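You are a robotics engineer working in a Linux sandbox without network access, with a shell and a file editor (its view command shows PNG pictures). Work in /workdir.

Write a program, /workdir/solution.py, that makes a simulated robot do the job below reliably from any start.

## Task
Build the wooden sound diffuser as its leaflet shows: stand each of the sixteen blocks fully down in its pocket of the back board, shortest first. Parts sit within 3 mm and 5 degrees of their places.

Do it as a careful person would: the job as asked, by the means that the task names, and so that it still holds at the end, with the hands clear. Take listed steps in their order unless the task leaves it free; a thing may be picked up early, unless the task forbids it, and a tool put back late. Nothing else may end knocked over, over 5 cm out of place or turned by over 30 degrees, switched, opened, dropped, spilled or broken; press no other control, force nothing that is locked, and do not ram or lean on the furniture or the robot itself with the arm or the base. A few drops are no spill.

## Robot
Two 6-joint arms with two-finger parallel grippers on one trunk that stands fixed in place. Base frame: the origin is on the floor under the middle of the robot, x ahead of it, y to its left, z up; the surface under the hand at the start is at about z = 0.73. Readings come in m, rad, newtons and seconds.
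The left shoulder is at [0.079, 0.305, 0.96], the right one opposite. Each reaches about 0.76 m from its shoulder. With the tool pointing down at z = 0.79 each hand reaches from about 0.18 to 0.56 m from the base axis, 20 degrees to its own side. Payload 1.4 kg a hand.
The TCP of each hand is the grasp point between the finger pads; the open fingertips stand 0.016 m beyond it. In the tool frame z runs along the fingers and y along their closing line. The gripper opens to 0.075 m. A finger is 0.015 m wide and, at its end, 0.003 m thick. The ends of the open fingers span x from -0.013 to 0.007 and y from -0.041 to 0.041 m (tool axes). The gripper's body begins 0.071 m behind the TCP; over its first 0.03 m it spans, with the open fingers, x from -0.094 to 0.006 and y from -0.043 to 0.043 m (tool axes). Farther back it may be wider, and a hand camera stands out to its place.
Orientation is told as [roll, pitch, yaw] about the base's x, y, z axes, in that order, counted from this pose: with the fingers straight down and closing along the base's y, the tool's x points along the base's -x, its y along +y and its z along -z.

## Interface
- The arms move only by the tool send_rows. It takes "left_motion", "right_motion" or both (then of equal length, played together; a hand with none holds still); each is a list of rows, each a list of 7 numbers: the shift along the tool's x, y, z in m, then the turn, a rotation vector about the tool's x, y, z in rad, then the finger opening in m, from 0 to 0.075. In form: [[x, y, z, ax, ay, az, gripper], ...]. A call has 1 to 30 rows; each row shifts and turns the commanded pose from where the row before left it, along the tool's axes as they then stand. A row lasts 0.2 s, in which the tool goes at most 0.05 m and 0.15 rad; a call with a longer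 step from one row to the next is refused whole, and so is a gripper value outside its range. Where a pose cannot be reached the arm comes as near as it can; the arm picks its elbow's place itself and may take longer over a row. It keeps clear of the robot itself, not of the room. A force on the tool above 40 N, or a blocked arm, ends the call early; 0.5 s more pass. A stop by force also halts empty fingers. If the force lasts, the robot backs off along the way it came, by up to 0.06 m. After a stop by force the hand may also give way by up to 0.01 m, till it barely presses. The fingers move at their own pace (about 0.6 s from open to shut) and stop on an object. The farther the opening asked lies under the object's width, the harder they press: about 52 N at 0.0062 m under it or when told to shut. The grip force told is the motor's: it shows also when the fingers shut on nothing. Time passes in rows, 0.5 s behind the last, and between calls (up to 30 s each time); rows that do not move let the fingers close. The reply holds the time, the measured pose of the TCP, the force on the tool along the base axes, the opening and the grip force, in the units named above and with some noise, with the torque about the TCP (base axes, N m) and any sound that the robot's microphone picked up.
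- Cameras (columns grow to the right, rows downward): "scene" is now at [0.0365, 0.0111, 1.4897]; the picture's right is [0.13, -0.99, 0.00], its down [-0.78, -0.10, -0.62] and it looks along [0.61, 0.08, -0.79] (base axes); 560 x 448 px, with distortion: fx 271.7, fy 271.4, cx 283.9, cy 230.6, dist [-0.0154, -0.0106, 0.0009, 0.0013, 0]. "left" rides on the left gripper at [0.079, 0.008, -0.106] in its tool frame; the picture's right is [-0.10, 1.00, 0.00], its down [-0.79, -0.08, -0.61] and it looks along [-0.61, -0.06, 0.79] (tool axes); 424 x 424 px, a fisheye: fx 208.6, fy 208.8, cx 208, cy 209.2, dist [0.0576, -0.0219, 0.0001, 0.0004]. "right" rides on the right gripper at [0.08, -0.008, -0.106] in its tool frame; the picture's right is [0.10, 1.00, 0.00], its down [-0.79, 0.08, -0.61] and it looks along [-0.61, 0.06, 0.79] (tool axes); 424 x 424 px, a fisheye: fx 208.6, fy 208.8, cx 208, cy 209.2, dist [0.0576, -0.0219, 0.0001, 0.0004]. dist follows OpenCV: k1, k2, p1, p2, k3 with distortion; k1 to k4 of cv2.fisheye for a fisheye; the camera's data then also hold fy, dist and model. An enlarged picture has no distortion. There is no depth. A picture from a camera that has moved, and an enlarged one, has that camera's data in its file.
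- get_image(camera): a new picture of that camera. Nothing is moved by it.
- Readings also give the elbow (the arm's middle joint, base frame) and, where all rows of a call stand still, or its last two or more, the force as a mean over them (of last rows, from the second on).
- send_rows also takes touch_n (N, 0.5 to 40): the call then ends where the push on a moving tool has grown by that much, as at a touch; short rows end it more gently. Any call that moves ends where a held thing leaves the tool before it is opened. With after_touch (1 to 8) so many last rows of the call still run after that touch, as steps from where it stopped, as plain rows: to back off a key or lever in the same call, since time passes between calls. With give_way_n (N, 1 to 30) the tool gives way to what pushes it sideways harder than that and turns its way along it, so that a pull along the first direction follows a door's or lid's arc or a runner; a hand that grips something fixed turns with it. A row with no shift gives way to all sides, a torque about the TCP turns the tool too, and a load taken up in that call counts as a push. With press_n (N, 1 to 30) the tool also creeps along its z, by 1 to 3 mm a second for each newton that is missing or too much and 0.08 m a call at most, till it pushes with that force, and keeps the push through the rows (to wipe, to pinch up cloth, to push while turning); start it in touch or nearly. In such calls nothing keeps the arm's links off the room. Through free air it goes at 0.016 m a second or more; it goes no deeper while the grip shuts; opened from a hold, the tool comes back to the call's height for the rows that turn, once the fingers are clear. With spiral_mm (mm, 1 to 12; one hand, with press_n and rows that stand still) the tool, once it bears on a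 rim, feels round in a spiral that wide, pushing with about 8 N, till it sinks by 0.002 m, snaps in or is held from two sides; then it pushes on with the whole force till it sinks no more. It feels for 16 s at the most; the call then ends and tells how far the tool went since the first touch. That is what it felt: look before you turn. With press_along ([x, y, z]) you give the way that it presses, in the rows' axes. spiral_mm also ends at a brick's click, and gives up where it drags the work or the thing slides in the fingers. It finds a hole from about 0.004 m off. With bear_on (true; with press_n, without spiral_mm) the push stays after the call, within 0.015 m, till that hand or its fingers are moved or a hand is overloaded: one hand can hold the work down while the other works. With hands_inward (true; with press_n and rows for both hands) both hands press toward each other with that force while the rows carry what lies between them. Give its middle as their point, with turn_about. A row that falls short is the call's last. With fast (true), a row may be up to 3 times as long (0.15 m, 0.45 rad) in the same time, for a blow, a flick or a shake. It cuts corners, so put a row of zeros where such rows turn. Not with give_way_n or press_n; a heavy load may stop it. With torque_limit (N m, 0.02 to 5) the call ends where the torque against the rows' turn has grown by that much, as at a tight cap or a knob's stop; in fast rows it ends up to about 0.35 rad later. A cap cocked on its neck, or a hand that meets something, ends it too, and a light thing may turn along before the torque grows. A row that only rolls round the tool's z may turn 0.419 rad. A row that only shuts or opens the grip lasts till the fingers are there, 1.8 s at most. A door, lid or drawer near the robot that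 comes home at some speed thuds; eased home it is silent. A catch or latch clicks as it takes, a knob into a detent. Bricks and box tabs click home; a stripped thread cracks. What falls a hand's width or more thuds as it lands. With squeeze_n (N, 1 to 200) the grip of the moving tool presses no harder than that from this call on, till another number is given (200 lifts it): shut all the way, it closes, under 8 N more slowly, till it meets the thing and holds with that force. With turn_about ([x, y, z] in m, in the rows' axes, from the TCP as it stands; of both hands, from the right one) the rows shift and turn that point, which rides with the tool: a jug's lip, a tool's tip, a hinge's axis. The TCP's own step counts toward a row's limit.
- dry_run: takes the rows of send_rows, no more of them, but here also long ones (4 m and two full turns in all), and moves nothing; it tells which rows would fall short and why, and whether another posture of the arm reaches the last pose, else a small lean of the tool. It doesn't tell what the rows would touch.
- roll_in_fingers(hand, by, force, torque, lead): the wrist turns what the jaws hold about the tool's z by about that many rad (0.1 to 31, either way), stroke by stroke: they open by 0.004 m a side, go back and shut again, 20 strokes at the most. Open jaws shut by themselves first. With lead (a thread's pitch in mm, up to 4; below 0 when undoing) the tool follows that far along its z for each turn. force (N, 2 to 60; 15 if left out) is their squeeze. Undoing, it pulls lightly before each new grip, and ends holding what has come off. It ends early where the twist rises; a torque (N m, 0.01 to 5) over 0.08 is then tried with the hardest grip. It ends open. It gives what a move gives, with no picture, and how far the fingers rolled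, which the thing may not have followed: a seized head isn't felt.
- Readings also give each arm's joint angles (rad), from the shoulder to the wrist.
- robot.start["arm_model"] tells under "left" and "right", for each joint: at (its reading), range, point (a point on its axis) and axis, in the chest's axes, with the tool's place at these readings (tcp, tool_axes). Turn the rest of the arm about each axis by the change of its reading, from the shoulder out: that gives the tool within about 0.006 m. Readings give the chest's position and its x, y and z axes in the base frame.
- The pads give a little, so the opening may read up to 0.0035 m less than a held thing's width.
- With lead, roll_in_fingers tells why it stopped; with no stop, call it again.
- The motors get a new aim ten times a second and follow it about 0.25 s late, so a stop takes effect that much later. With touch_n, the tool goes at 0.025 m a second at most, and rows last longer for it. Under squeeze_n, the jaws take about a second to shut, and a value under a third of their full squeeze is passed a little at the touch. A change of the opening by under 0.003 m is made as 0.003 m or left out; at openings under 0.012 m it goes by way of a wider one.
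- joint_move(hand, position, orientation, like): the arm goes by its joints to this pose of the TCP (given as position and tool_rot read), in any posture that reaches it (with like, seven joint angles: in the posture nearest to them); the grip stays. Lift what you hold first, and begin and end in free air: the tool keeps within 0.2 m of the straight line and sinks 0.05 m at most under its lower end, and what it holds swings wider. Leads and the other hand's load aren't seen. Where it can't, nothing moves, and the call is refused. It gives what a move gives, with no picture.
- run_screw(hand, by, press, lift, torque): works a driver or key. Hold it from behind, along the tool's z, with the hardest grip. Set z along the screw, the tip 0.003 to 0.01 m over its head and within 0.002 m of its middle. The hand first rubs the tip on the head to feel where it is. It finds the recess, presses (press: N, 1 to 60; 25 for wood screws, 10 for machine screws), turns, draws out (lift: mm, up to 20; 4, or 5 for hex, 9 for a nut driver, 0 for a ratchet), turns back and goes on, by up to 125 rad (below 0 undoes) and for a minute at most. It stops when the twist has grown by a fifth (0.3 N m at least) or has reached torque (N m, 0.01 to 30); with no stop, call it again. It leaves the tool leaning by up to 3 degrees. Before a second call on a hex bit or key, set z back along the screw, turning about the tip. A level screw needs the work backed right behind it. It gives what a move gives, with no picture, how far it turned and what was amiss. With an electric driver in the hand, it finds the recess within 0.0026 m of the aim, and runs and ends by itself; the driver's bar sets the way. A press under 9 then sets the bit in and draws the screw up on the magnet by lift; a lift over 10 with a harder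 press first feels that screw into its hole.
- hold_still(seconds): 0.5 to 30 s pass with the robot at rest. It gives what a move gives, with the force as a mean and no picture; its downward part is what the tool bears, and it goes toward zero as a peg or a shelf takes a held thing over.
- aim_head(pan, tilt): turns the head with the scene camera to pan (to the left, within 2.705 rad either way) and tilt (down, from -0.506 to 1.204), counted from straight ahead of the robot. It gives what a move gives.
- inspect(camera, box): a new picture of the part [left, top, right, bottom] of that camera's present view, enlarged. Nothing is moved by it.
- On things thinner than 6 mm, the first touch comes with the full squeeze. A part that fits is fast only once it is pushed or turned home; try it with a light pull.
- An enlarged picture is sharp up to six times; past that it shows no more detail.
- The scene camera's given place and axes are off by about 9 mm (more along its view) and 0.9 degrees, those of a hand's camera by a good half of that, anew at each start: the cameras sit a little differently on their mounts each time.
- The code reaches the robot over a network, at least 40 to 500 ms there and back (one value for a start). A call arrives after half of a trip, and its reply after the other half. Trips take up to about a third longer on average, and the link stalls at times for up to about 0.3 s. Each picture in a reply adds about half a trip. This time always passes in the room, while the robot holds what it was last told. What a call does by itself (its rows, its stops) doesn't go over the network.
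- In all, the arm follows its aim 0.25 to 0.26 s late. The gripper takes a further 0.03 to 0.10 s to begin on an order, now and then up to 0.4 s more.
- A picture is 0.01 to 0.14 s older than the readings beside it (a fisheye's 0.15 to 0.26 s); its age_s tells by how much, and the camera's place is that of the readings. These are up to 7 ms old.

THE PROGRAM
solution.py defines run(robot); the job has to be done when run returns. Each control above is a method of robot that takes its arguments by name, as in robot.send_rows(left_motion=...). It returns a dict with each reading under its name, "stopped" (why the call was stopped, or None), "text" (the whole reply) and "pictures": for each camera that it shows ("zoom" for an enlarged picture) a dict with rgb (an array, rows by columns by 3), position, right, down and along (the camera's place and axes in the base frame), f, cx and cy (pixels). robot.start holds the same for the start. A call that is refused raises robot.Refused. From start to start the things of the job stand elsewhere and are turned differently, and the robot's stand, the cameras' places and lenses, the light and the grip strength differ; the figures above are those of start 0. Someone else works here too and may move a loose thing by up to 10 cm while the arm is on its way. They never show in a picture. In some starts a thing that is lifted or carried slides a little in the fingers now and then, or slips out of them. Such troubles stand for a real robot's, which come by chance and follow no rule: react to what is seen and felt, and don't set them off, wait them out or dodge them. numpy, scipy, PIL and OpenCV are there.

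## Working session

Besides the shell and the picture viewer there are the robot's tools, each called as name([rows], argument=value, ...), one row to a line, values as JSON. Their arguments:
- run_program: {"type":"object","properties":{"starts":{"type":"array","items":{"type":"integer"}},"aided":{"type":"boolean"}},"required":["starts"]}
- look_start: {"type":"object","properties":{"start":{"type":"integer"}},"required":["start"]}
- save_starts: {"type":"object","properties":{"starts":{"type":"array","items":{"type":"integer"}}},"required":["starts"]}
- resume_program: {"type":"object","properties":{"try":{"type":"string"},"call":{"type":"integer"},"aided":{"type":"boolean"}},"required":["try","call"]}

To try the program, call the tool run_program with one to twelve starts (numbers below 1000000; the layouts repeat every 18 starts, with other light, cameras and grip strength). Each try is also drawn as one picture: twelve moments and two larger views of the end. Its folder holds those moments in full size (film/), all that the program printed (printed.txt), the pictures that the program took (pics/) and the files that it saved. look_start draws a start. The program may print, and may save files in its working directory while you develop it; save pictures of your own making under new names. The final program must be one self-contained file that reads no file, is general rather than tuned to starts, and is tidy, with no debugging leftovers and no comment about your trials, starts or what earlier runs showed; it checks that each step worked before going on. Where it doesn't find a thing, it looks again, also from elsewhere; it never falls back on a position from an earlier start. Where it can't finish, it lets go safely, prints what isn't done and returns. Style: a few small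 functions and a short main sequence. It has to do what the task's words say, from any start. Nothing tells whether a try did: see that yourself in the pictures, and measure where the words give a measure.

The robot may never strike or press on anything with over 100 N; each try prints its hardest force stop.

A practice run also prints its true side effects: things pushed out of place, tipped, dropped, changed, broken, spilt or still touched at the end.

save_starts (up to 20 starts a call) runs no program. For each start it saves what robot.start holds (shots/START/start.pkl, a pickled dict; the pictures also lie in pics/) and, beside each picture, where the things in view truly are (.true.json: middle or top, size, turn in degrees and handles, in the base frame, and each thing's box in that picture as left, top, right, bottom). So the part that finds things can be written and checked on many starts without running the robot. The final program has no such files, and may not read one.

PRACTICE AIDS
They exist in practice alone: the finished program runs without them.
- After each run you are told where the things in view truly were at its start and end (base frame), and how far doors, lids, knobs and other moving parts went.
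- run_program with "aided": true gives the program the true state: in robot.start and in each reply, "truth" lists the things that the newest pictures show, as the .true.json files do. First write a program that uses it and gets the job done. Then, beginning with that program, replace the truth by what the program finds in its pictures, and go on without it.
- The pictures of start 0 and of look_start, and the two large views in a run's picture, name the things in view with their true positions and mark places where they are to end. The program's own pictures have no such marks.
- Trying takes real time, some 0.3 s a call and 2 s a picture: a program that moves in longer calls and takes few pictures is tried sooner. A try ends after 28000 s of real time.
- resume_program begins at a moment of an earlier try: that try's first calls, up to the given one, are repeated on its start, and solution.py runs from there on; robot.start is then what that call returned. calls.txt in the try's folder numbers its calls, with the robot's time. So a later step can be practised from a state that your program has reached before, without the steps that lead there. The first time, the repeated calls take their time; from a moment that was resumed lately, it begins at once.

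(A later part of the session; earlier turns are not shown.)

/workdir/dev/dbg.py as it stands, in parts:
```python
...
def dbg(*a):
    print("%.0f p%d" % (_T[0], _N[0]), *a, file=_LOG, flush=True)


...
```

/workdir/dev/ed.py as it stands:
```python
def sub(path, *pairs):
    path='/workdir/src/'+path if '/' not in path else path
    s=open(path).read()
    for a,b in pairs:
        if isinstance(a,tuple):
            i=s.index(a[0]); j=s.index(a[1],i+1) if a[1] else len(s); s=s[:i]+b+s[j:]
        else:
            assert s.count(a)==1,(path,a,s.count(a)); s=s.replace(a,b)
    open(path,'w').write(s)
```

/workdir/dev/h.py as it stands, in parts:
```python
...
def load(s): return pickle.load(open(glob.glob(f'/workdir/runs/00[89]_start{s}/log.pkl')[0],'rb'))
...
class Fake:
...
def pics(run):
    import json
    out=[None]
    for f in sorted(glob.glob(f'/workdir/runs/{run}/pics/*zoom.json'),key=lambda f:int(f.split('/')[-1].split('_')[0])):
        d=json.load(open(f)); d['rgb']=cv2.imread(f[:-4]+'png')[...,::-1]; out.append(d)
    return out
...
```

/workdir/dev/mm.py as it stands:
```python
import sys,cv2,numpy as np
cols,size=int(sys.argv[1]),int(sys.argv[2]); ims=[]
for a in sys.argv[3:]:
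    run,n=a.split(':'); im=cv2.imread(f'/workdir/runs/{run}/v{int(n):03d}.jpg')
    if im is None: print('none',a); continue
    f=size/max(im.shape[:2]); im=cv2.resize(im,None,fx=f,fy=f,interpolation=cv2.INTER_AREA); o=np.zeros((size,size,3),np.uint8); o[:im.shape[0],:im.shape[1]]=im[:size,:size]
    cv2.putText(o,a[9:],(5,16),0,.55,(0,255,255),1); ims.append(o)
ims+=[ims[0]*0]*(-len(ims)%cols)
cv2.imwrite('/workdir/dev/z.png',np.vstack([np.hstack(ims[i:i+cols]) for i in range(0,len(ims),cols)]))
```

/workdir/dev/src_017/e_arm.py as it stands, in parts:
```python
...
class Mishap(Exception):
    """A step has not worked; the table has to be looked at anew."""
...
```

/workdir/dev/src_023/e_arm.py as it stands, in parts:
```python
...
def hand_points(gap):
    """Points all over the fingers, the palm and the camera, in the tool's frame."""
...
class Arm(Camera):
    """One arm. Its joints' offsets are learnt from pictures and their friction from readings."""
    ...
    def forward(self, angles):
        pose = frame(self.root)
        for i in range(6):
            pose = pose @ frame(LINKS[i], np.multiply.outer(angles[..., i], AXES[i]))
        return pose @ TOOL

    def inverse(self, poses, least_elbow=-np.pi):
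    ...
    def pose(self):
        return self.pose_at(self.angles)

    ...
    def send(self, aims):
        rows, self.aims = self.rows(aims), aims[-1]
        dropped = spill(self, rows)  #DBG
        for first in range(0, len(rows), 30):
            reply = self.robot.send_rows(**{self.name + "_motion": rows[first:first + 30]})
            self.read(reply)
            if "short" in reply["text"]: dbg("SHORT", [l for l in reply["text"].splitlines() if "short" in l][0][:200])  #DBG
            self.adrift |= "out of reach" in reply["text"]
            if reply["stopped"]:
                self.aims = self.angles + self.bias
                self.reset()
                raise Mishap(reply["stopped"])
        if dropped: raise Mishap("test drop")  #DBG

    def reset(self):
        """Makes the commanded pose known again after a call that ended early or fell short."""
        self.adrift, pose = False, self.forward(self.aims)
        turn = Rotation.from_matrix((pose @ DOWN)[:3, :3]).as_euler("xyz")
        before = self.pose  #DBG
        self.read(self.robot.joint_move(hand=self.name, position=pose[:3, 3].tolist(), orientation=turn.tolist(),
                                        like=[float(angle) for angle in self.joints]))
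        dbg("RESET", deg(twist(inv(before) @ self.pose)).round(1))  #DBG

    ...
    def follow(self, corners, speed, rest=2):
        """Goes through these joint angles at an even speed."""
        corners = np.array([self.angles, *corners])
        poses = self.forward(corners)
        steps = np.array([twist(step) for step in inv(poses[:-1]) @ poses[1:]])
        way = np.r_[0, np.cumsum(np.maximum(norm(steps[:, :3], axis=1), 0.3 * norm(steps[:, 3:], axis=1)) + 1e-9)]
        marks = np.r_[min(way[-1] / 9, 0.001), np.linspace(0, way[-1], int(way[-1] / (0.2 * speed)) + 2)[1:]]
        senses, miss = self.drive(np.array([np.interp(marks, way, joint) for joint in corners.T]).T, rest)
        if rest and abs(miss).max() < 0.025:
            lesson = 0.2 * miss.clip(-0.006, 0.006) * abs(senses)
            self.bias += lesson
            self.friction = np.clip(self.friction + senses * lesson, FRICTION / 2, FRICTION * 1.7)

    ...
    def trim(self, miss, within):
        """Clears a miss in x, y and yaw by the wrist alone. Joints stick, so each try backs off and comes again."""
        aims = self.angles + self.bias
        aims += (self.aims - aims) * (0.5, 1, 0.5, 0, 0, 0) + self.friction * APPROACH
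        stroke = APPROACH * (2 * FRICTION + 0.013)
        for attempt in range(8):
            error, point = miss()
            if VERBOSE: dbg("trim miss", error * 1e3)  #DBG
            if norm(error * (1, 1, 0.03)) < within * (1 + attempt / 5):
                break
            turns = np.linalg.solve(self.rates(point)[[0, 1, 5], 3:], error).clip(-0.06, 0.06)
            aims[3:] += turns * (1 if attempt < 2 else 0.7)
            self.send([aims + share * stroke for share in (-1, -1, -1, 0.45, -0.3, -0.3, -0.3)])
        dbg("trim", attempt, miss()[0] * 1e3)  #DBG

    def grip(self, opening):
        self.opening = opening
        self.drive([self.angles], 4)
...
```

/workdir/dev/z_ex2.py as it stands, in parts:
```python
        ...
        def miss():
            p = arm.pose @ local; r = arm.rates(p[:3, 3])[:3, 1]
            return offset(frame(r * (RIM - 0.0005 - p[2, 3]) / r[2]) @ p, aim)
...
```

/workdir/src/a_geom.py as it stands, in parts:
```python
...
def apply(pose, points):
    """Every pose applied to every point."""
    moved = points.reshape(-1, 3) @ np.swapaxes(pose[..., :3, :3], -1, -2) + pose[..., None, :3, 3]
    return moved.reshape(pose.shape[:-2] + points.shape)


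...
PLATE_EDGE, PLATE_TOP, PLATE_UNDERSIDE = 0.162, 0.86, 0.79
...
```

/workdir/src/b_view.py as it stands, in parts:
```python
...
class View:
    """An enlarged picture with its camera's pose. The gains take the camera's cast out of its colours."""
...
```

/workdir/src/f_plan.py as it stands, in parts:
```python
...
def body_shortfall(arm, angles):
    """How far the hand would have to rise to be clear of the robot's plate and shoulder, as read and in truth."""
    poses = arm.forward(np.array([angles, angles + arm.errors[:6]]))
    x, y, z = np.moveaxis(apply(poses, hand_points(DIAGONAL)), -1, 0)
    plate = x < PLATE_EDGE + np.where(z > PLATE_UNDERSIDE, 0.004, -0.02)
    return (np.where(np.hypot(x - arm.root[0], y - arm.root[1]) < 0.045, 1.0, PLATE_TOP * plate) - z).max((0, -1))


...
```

```bash
cd /workdir/dev; ./lg 025_start102 | awk '$1>=455 && $1<=560' | grep -v review | cut -c1-260; grep -h SHORT ../runs/02[0-5]*/dbg.txt | cut -c1-260; python - <<'E'
import pickle,numpy as np
np.set_printoptions(precision=2,suppress=True,linewidth=200)
s=pickle.load(open('../runs/025_start102/st_m96.pkl','rb')); a=s['arms'][1]; print(a['angles'],a['aims'],a['joints'],a['errors'],a['failures'])
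E
python mm.py 3 450 025_start102:{94,95,96}
```

```text
458 p91 look left score 0.76 fix [1.7 0.1 1.7 0.1 0.4 0.2]
458 p91 confirm 1 ['1:0.80/0.69/0.8']
458 p91 travel left lifts [45.93 0. 0. 0. 0.] tries 1 lack -54.5
464 p93 survey 5 11 {} 
464 p93 MOVE orange right 12 0.8 [0.24 -0.31 0.75] lean 10 [0.31 0.02]
464 p93 travel right lifts [0. 0. 0. 0.24 43.91] tries 1 lack -31.2
468 p94 look right score 0.76 fix [-1.9 -1.7 -7.9 -0.7 0.3 0.1]
468 p94 REPLANNED 0.7984570382193974
468 p94 travel right lifts [0. 4.15 17.4 30.87 43.91] tries 1 lack -70.0
470 p94 SHORT right hand out of reach, approached as far as the arm can: row 6 (row 6: the arm would meet the robot's body; short by 0.0 m and 0.122 rad)
470 p95 look right score 0.88 fix [0.9 -0.1 0.1 0.6 -0.5 0.3]
481 p96 look right score 0.88 fix [1.9 -0.8 -1.3 -0.4 0. 0.]
499 p96 trim 7 [-49.21 3.35 1524.25]
519 p96 margin 0.016 at grasp [10. 11.8 0.4 6.9 3.4 57.7]
519 p96 MISHAP the fingers do not get down beside the block
520 p96 RESET [-3.8 -2.8 2.9 -5.8 -0.5 -52.4]
520 p96 travel right lifts [98.97 61.22 2.14 0. 0.] tries 1 lack -15.0
526 p98 survey 5 11 {} 
526 p98 MOVE orange right 12 0.9 [0.24 -0.31 0.75] lean 3 [0.31 0.02]
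526 p98 travel right lifts [0. 0. 0. 2.85 43.97] tries 1 lack -26.8
530 p99 look right score 0.78 fix [-1.8 2.5 0.4 0.2 0.5 -0.1]
533 p100 look right score 0.90 fix [2.1 0. -1. 0.1 -0.4 -0.2]
536 p100 trim 1 [1.92 -0.25 2.61]
538 p100 margin 0.016 at grasp [1.6 -0.5 1. 0.2 0.2 -0.1]
540 p100 gap 39.1
542 p101 held kept 0.86 [0.3 -2. -0.] slid 0.86 [-0.4 -1.8 1.4] 
542 p101 travel right lifts [0. 39.81 0. 7.08 10.5] tries 1 lack -15.0
551 p102 look right score 0.89 fix [0.6 -5.6 6.2 0.4 0.9 0.1]
551 p103 held kept 0.91 [0.2 -0.3 0.] slid 0.91 [-0.3 -0.5 1.2] 
554 p104 look right score 0.89 fix [0.6 -0.4 -0.2 0.2 0.2 0.1]
238 p54 SHORT 0 rad)
158 p52 SHORT right hand out of reach, approached as far as the arm can: row 5 (row 5: the arm would meet the robot's body; short by 0.004 m and 0.0 rad)
434 p100 SHORT right hand out of reach, approached as far as the arm can: row 8 (row 8: the arm would meet the robot's body; short by 0.005 m and 0.017 rad)
575 p125 SHORT right hand out of reach, approached as far as the arm can: row 7 (row 7: the arm would meet the robot's body; short by 0.007 m and 0.017 rad)
470 p94 SHORT right hand out of reach, approached as far as the arm can: row 6 (row 6: the arm would meet the robot's body; short by 0.0 m and 0.122 rad)
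96 p28 SHORT right hand out of reach, approached as far as the arm can: row 6 (row 6: the arm would meet the robot's body; short by 0.003 m and 0.0 rad)
[-0.09  0.12  1.11 -1.34 -0.02 -0.14] [ 0.01  0.11  1.13 -1.32  0.09  0.79] [-0.087, 0.122, 0.0, 2.681, 0.236, 1.588, 0.136] [-0.04 -0.02 -0.02  0.04  0.03  0.03 -0.01  0.   -0.  ] [array([[-0.59, -0.76,  0.27,  0.53],
       [-0.69,  0.65,  0.32, -0.16],
       [-0.42,  0.  , -0.91,  0.76],
       [ 0.  ,  0.  ,  0.  ,  1.  ]]), array([[-0.85,  0.35,  0.4 ,  0.56],
       [ 0.31,  0.94, -0.15, -0.15],
       [-0.42,  0.  , -0.91,  0.76],
       [ 0.  ,  0.  ,  0.  ,  1.  ]]), array([[-0.74, -0.58,  0.34,  0.56],
       [-0.52,  0.82,  0.24, -0.16],
       [-0.42,  0.  , -0.91,  0.76],
       [ 0.  ,  0.  ,  0.  ,  1.  ]]), array([[-0.7 , -0.71,  0.12,  0.24],
       [-0.7 ,  0.71,  0.12, -0.32],
       [-0.17, -0.  , -0.98,  0.77],
       [ 0.  ,  0.  ,  0.  ,  1.  ]])]
```

View /workdir/dev/z.png

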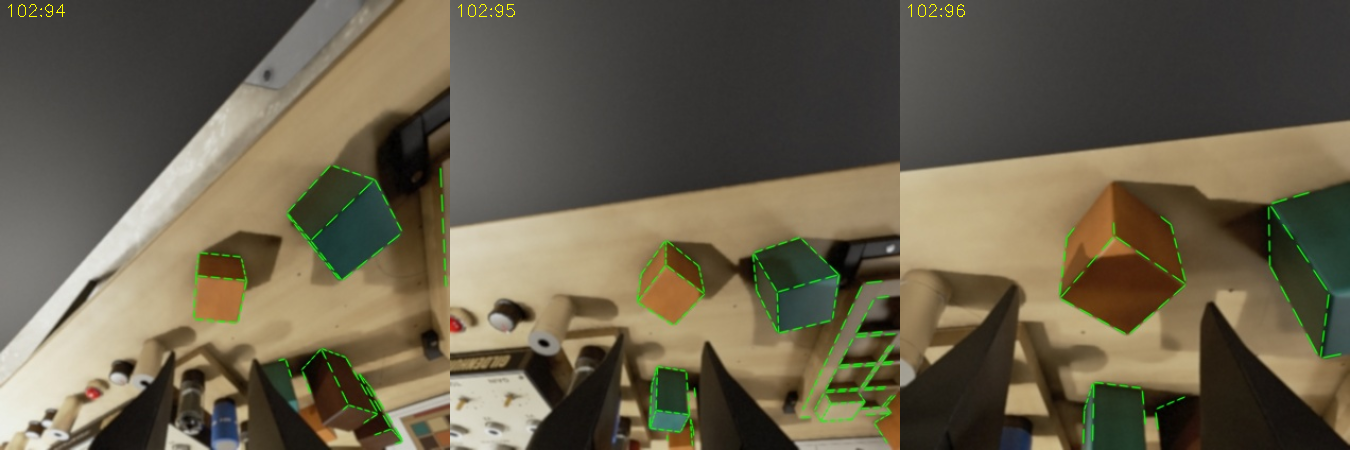

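```bash
cd /workdir/dev; grep -h " trim " ../runs/02[1-5]*/dbg.txt | sed 's/.*\[//; s/\]//' | awk '{e=sqrt($1^2+$2^2+(0.03*$3)^2); if (e>2) printf "%.1f ", e; n++} END {print n}'; cat > t6.py <<'E'
from h import *
a=Arm(Fake(12),'right')
for q in ([-0.09,0.12,1.11,-1.34,-0.02,-0.14],):
    p=a.forward(np.array(q)); P=apply(p,hand_points(0.075)); d=np.hypot(*(P[:,:2]-a.root[:2]).T); i=d.argmin(); print(p[:3,3],d.min(),P[i],P[P[:,0].argmin()])
import json
for n in (95,96):
    P=pics('025_start102')[n]; tool=View(P).pose@inv(a.mount); Q=apply(tool,hand_points(.075)); d=np.hypot(*(Q[:,:2]-a.root[:2]).T); print(n,tool[:3,3],a.inverse(tool),d.min(),Q[d.argmin()],Q[Q[:,2].argsort()][-60:][:,[0,2]].min(0))
E
python t6.py; grep -B3 -A2 "SHORT right" ../runs/02[12]*/dbg.txt | sed 's/  */ /g' | cut -c9-150 | grep -v look
```

```text
2.8 2.1 2.3 2.2 2.3 2.5 2.4 2.2 2.3 2.1 2.2 2.3 2.0 2.3 2.4 2.2 2.3 2.1 2.0 2.5 2.4 2.1 2.0 2.1 2.0 2.3 2.1 2.2 2.0 2.2 2.4 2.7 2.0 2.2 2.1 2.2 2.8 2.6 2.1 2.3 2.3 2.3 2.2 2.4 2.1 2.4 2.2 2.3 2.2 2.1 2.2 2.2 2.1 2.3 2.0 2.3 2.4 2.8 2.2 2.2 5.4 2.1 2.2 2.6 2.1 2.4 2.0 2.2 2.1 2.3 67.3 2.3 2.3 933
[ 0.233 -0.313  0.768] 0.05008375940520281 [ 0.109 -0.308  0.896] [ 0.109 -0.308  0.896]
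95 [ 0.237 -0.315  0.862] [-0.083 -0.223  0.919 -0.833 -0.045 -0.153] 0.05110884826332673 [ 0.111 -0.306  0.987] [0.111 0.955]
96 [ 0.243 -0.315  0.805] [-0.097 -0.038  1.044 -1.153 -0.018 -0.125] 0.05629362061402983 [ 0.115 -0.311  0.929] [0.115 0.897]
021_start40/dbg.txt-154 p52 trim 1 [-0.33 -0.05 3.77]
021_start40/dbg.txt-156 p52 hover [ 3.1 3.2 5.3 0.6 -0.8 -0.2] landed [-0. -1.3 -2.4]
021_start40/dbg.txt:158 p52 SHORT right hand out of reach, approached as far as the arm can: row 5 (row 5: the arm would meet the robot's body
021_start40/dbg.txt-158 p52 PUSHED [ 1. -0.4 -12.9 -0.7 0. -0.3]
021_start40/dbg.txt-158 p53 held kept 1.00 [ 0.5 -0.5 -0.1] slid 1.00 [-12.7 0.9 -9.1] 

021_start40/dbg.txt-425 p99 doubt orange [ 0.19 -0.37 0.76] 0.12 0.88
021_start40/dbg.txt-431 p100 trim 1 [0.75 1.26 0.56]
021_start40/dbg.txt:434 p100 SHORT right hand out of reach, approached as far as the arm can: row 8 (row 8: the arm would meet the robot's bod
021_start40/dbg.txt-434 p100 margin 0.012 at grasp [ 1.8 0.1 -4.8 0.3 -0.7 0.1]
021_start40/dbg.txt-435 p100 gap 39.1

021_start40/dbg.txt-573 p125 trim 2 [-0.17 -0.58 6.04]
021_start40/dbg.txt:575 p125 SHORT right hand out of reach, approached as far as the arm can: row 7 (row 7: the arm would meet the robot's bod
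021_start40/dbg.txt-575 p125 margin 0.012 at grasp [-3. 3.3 -4.5 -0.3 -0.5 -0. ]
021_start40/dbg.txt-577 p125 gap 39.1
```

save_starts(starts=[107,78,76])

```text
shots/107: start.pkl, pics/000_scene.true.json, pics/000_right.true.json, pics/000_left.true.json
shots/78: start.pkl, pics/000_scene.true.json, pics/000_right.true.json, pics/000_left.true.json
shots/76: start.pkl, pics/000_scene.true.json, pics/000_right.true.json, pics/000_left.true.json
```

```bash
cd /workdir/dev; python - <<'E'
from ed import sub
sub('f_plan.py',("< 0.045, 1.0, PLATE_TOP","< 0.06, 1.0, PLATE_TOP"))
sub('e_arm.py',
 ("""            if reply["stopped"]:
                self.aims = self.angles + self.bias
                self.reset()
                raise Mishap(reply["stopped"])
""","""            if reply["stopped"]:
                self.halt(reply["stopped"])
"""),
 ('''    def reset(self):''','''    def halt(self, reason):
        self.aims = self.angles + self.bias
        self.reset()
        raise Mishap(reason)

    def reset(self):'''),
 ("""        if rest and abs(miss).max() < 0.025:
""","""        if rest and abs(miss).max() > 0.04: dbg("MISS", miss)  #DBG
        if rest and abs(miss).max() > 0.12:
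            self.halt("the arm does not get where it was sent")
        if rest and abs(miss).max() < 0.025:
"""),
 ("""        dbg("trim", attempt, miss()[0] * 1e3)  #DBG
""","""        dbg("trim", attempt, miss()[0] * 1e3)  #DBG
        if norm(miss()[0] * (1, 1, 0.03)) > 0.006:
            self.halt("the hand can't be lined up")
"""))
E
./c1all | cut -c1-170
```

```text
0 Pl15:16/16 Pr10:16/16 Pr25:16/12 [Tr10:16/16 0.46,-0.27>0.31,0.12 c4] Pr45:8/8 Or3:16/16 Ol10:16/16 Or15:16/12 Ol25:16/16 Tl15:16/16 Tr20:16/16 Tr10:16/16 Tl30:16/12 Dr
1 Pr20:16/16 Pl35:16/12 Pr10:12/12 [Dl20:16/16 0.49,0.13>0.52,0.12 c3] Pr25:8/16 Or10:16/16 Or15:16/12 Ol30:16/16 Or40:16/16 Tl15:16/16 Tr10:16/16 Tr15:16/16 Tr25:16/12 D
2 Pl15:16/16 Pr20:16/16 Pr35:16/12 Pl30:8/12 Or20:16/16 Ol15:16/16 Ol25:16/16 Or15:16/12 Tl15:16/16 Tr20:16/16 Tr25:16/12 Tl35:16/16 Dr15:16/16 Dl15:16/16 Dr15:16/12 Dr30
3 Pr10:16/16 Pr20:16/16 Pl15:12/16 Pl25:8/12 Or40:12/16 Ol40:8/16 [Dr20:16/16 0.55,-0.17>0.40,-0.16 c2] Or35:16/16 [Tl40:16/16 0.63,0.10>0.44,0.16 c5] Ol40:8/8 Tl20:16/16
4 Pr15:16/16 Pr3:12/16 Pl3:12/16 Pl30:12/12 Ol15:16/16 Ol20:16/16 [Dr15:16/16 0.25,-0.33>0.35,-0.21 c2] Or-15:16/16 [Tr10:16/16 0.25,-0.21>0.33,-0.32 c3] Or-25:12/12 Tr10
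5 Pr15:16/16 Pl20:16/16 Pl25:12/12 Pr45:8/16 Or10:16/16 Or20:16/16 Or10:12/16 Ol40:12/8 Tl15:16/16 Tr25:16/16 Tr10:16/16 Tl30:16/12 Dr15:16/16 Dl15:16/16 Dr15:16/12 Dr35:
6 Pl10:16/16 Pr35:12/12 Pr10:8/12 [Dl15:16/16 0.43,0.13>0.29,0.12 c3] Pl35:8/16 Or15:16/16 Or10:16/16 Ol15:16/16 [Dl15:16/16 0.29,0.12>0.41,0.12 c2] Ol15:16/8 Tr10:16/16 
7 Pl15:16/16 Pr20:16/16 Pl35:12/12 [Pxr40:4/16 0.66,-0.32>0.59,-0.15 c9] Pr25:16/12 Or10:16/16 Ol20:12/16 Or3:16/12 Ol30:16/16 Tr15:16/16 Tr15:16/12 Tl20:16/8 Tl40:12/16 
8 Pl10:16/16 Pr20:16/16 Pl3:8/16 [Pxr40:6/16 0.58,0.03>0.41,-0.23 c6] Pr20:16/12 Or10:16/16 Ol15:16/16 Or25:16/16 Or25:16/12 Tr10:16/16 Tr15:16/16 Tl40:16/16 [Dl30:16/16 
9 Pr40:12/16 [Dl15:16/16 0.41,0.19>0.45,0.20 c2] Pl15:16/12 Pr30:8/16 [Dr20:16/16 0.47,-0.20>0.55,-0.30 c3] Pr35:16/8 Or15:16/16 Or20:16/16 Or10:16/12 Or40:8/16 Tl15:16/1
10 Pl15:16/16 Pr15:12/16 Pr30:16/16 Pr20:16/8 Or10:16/16 Or10:16/16 Or15:16/12 Ol35:8/16 Tr15:16/16 Tl30:16/16 Tl25:16/8 Tr15:8/12 Dl15:16/16 Dr15:16/16 Dl25:16/16 Dl35:1
11 Pr15:16/16 Pr20:16/16 Pl30:8/16 [Dl15:16/16 0.49,0.20>0.28,0.13 c4] Pl35:8/8 Or15:16/16 Or30:16/16 Or10:8/16 Or30:6/16 Tl10:16/16 Tr15:16/16 Tr10:16/16 Tl30:16/12 Dl15
12 Pr20:16/16 Pl3:16/16 Pr25:12/16 Pl20:8/12 Or10:16/16 Or25:16/16 Ol3:16/16 Or30:8/12 Tr15:16/16 Tl15:16/16 Tl10:12/16 Tr25:16/12 Dr15:16/16 Dl15:16/16 Dr25:16/16 Dr15:1
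13 Pr15:16/12 Pl25:6/16 [Tl-5:12/12 0.43,0.20>0.37,0.19 c2] Pl3:16/16 [Tl35:16/16 0.59,0.08>0.58,0.06 c4] Pl40:8/12 Or15:16/16 Ol3:16/16 [Tl35:16/16 0.58,0.06>0.44,0.12 c
14 Pl15:16/16 Pr20:12/16 Pl15:12/12 Pl35:12/12 Or15:16/16 Ol15:12/16 Ol25:16/16 [Dr20:16/16 0.50,-0.29>0.30,-0.33 c2] Or3:16/12 Tr15:16/16 Tr25:16/16 Tr45:16/16 [Txl-25:8
15 Pr10:16/16 Pl3:12/16 Pr20:12/12 Pl20:8/16 Ol15:16/16 Or20:16/16 Ol25:16/16 [Tr10:16/16 0.29,-0.23>0.33,-0.22 c3] Or-15:8/12 Tl15:16/16 Tl15:16/16 Tr15:16/16 Tr25:16/12
16 Pl20:12/16 Pl10:16/16 Pr20:8/16 [Tr15:16/16 0.50,-0.21>0.47,-0.26 c3] Pr35:16/8 Or15:16/16 Or15:16/16 Or25:16/12 Ol45:16/16 Tl15:16/16 Tr25:16/16 Tr30:16/12 Tl35:12/16
17 Pl20:12/16 Pr25:12/12 [Pxl-25:16/16 0.20,0.21>0.33,0.21 c5] Pl3:16/16 [Pxr30:8/16 0.49,-0.33>0.28,0.21 c5] Pl3:12/12 Or10:16/16 Ol15:16/16 Or20:16/16 Ol25:16/12 Tl15:1
```

```bash
cd /workdir; ls; wc -l src/*; cat dev/dbg.py; cat dev/c1all; ls dev
```

```text
dev
pics
runs
shots
solution.py
src
start0
  117 src/a_geom.py
  172 src/b_view.py
  205 src/c_things.py
  169 src/d_world.py
  218 src/e_arm.py
  219 src/f_plan.py
  195 src/g_look.py
  219 src/h_act.py
   54 src/z_main.py
 1568 total
import pickle, time
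np.set_printoptions(precision=2, suppress=True, linewidth=220)
VERBOSE, SPILL = False, 0.16
_LOG, _N, _T, _LAST = open("dbg.txt", "w"), [0], [0.0], {}


def dbg(*a):
    print("%.0f p%d" % (_T[0], _N[0]), *a, file=_LOG, flush=True)


def deg(t):
    return np.r_[t[:3] * 1e3, np.degrees(t[3:])]


def keep(camera, reply):
    _N[0] += 1
    _LAST.update(reply=reply, truth=reply.get("truth"))


def show(v, world, arm=None, extra=()):
    im = np.ascontiguousarray((255 * (v.rgb / 255.) ** 0.7).astype(np.uint8))
    items = [(world.landmarks(v, arm.boxes() if arm else [])[0], (0, 255, 0))] + [(e, (255, 0, 255)) for e in extra]
    for P, col in items:
        for a, b in v.pixels(P):
            cv2.line(im, tuple(int(x) for x in a * 16), tuple(int(x) for x in b * 16), col, 1, cv2.LINE_AA, 4)
    cv2.imwrite("v%03d.jpg" % _N[0], im[..., ::-1])


def state(tag, world, arms, **more):
    plain = lambda v: None if isinstance(v, View) else [plain(x) for x in v] if isinstance(v, (list, tuple)) else {k: plain(x) for k, x in v.items()} if isinstance(v, dict) else v
    pickle.dump(dict(world=plain({k: v for k, v in vars(world).items() if k != 'change'}), arms=[plain({k: v for k, v in vars(a).items() if k not in ("robot", "reply")}) for a in arms], **more), open("st_%s.pkl" % tag, "wb"))


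def audit(world):
    return ""


_RNG = np.random.default_rng()


def spill(arm, rows):
    if getattr(arm, "drop", False) and len(rows) > 5 and arm.held:
        arm.drop, arm.opening = False, 0.047
        for row in rows[int(_RNG.uniform(0.15, 1.0) * (len(rows) - 1)):]:
            row[6] = 0.047
        return True

#!/bin/bash
export OMP_NUM_THREADS=1
timeout 560 python ${1:-c1.py} 0 1 2 3 4 5 6 7 8 > o1.txt 2>&1 & timeout 560 python ${1:-c1.py} 9 10 11 12 13 14 15 16 17 > o2.txt 2>&1; wait; cat o1.txt o2.txt
a1.py
a2.py
a3.py
a4.py
a5.py
a6.py
a7.py
a8.py
arm1.py
b1.py
b2.py
b3.py
b4.py
b5.py
b6.py
b7.py
b8.py
b9.py
build.py
c1.py
c1all
c2.py
c3.py
c4.py
c5.py
c6.py
c7.py
c8.py
cal0.pkl
cols.npy
cols2.npy
d1.py
dbg.py
e1.py
ed.py
ev
ex_common.py
f1.py
f2.py
f3.py
f4.py
f5.py
f6.py
f7.py
fake.py
grip.py
grip2.py
grounds.pkl
h.py
kin.py
lg
m.py
m0.png
m1.png
m2.png
mm.py
mont.py
o1.txt
o2.txt
plot.py
pm.py
sol_016.py
sol_022.py
src_017
src_023
st.py
t1.py
t2.py
t3.py
t4.py
t5.py
t6.py
truecam.pkl
vis0.py
z.png
z1.png
z2.png
z_ex1.py
z_ex2.py
z_ex3.py
z_ex4.py
z_ex5.py
z_ex6.py
z_ex7.py
z_ex8.py
```

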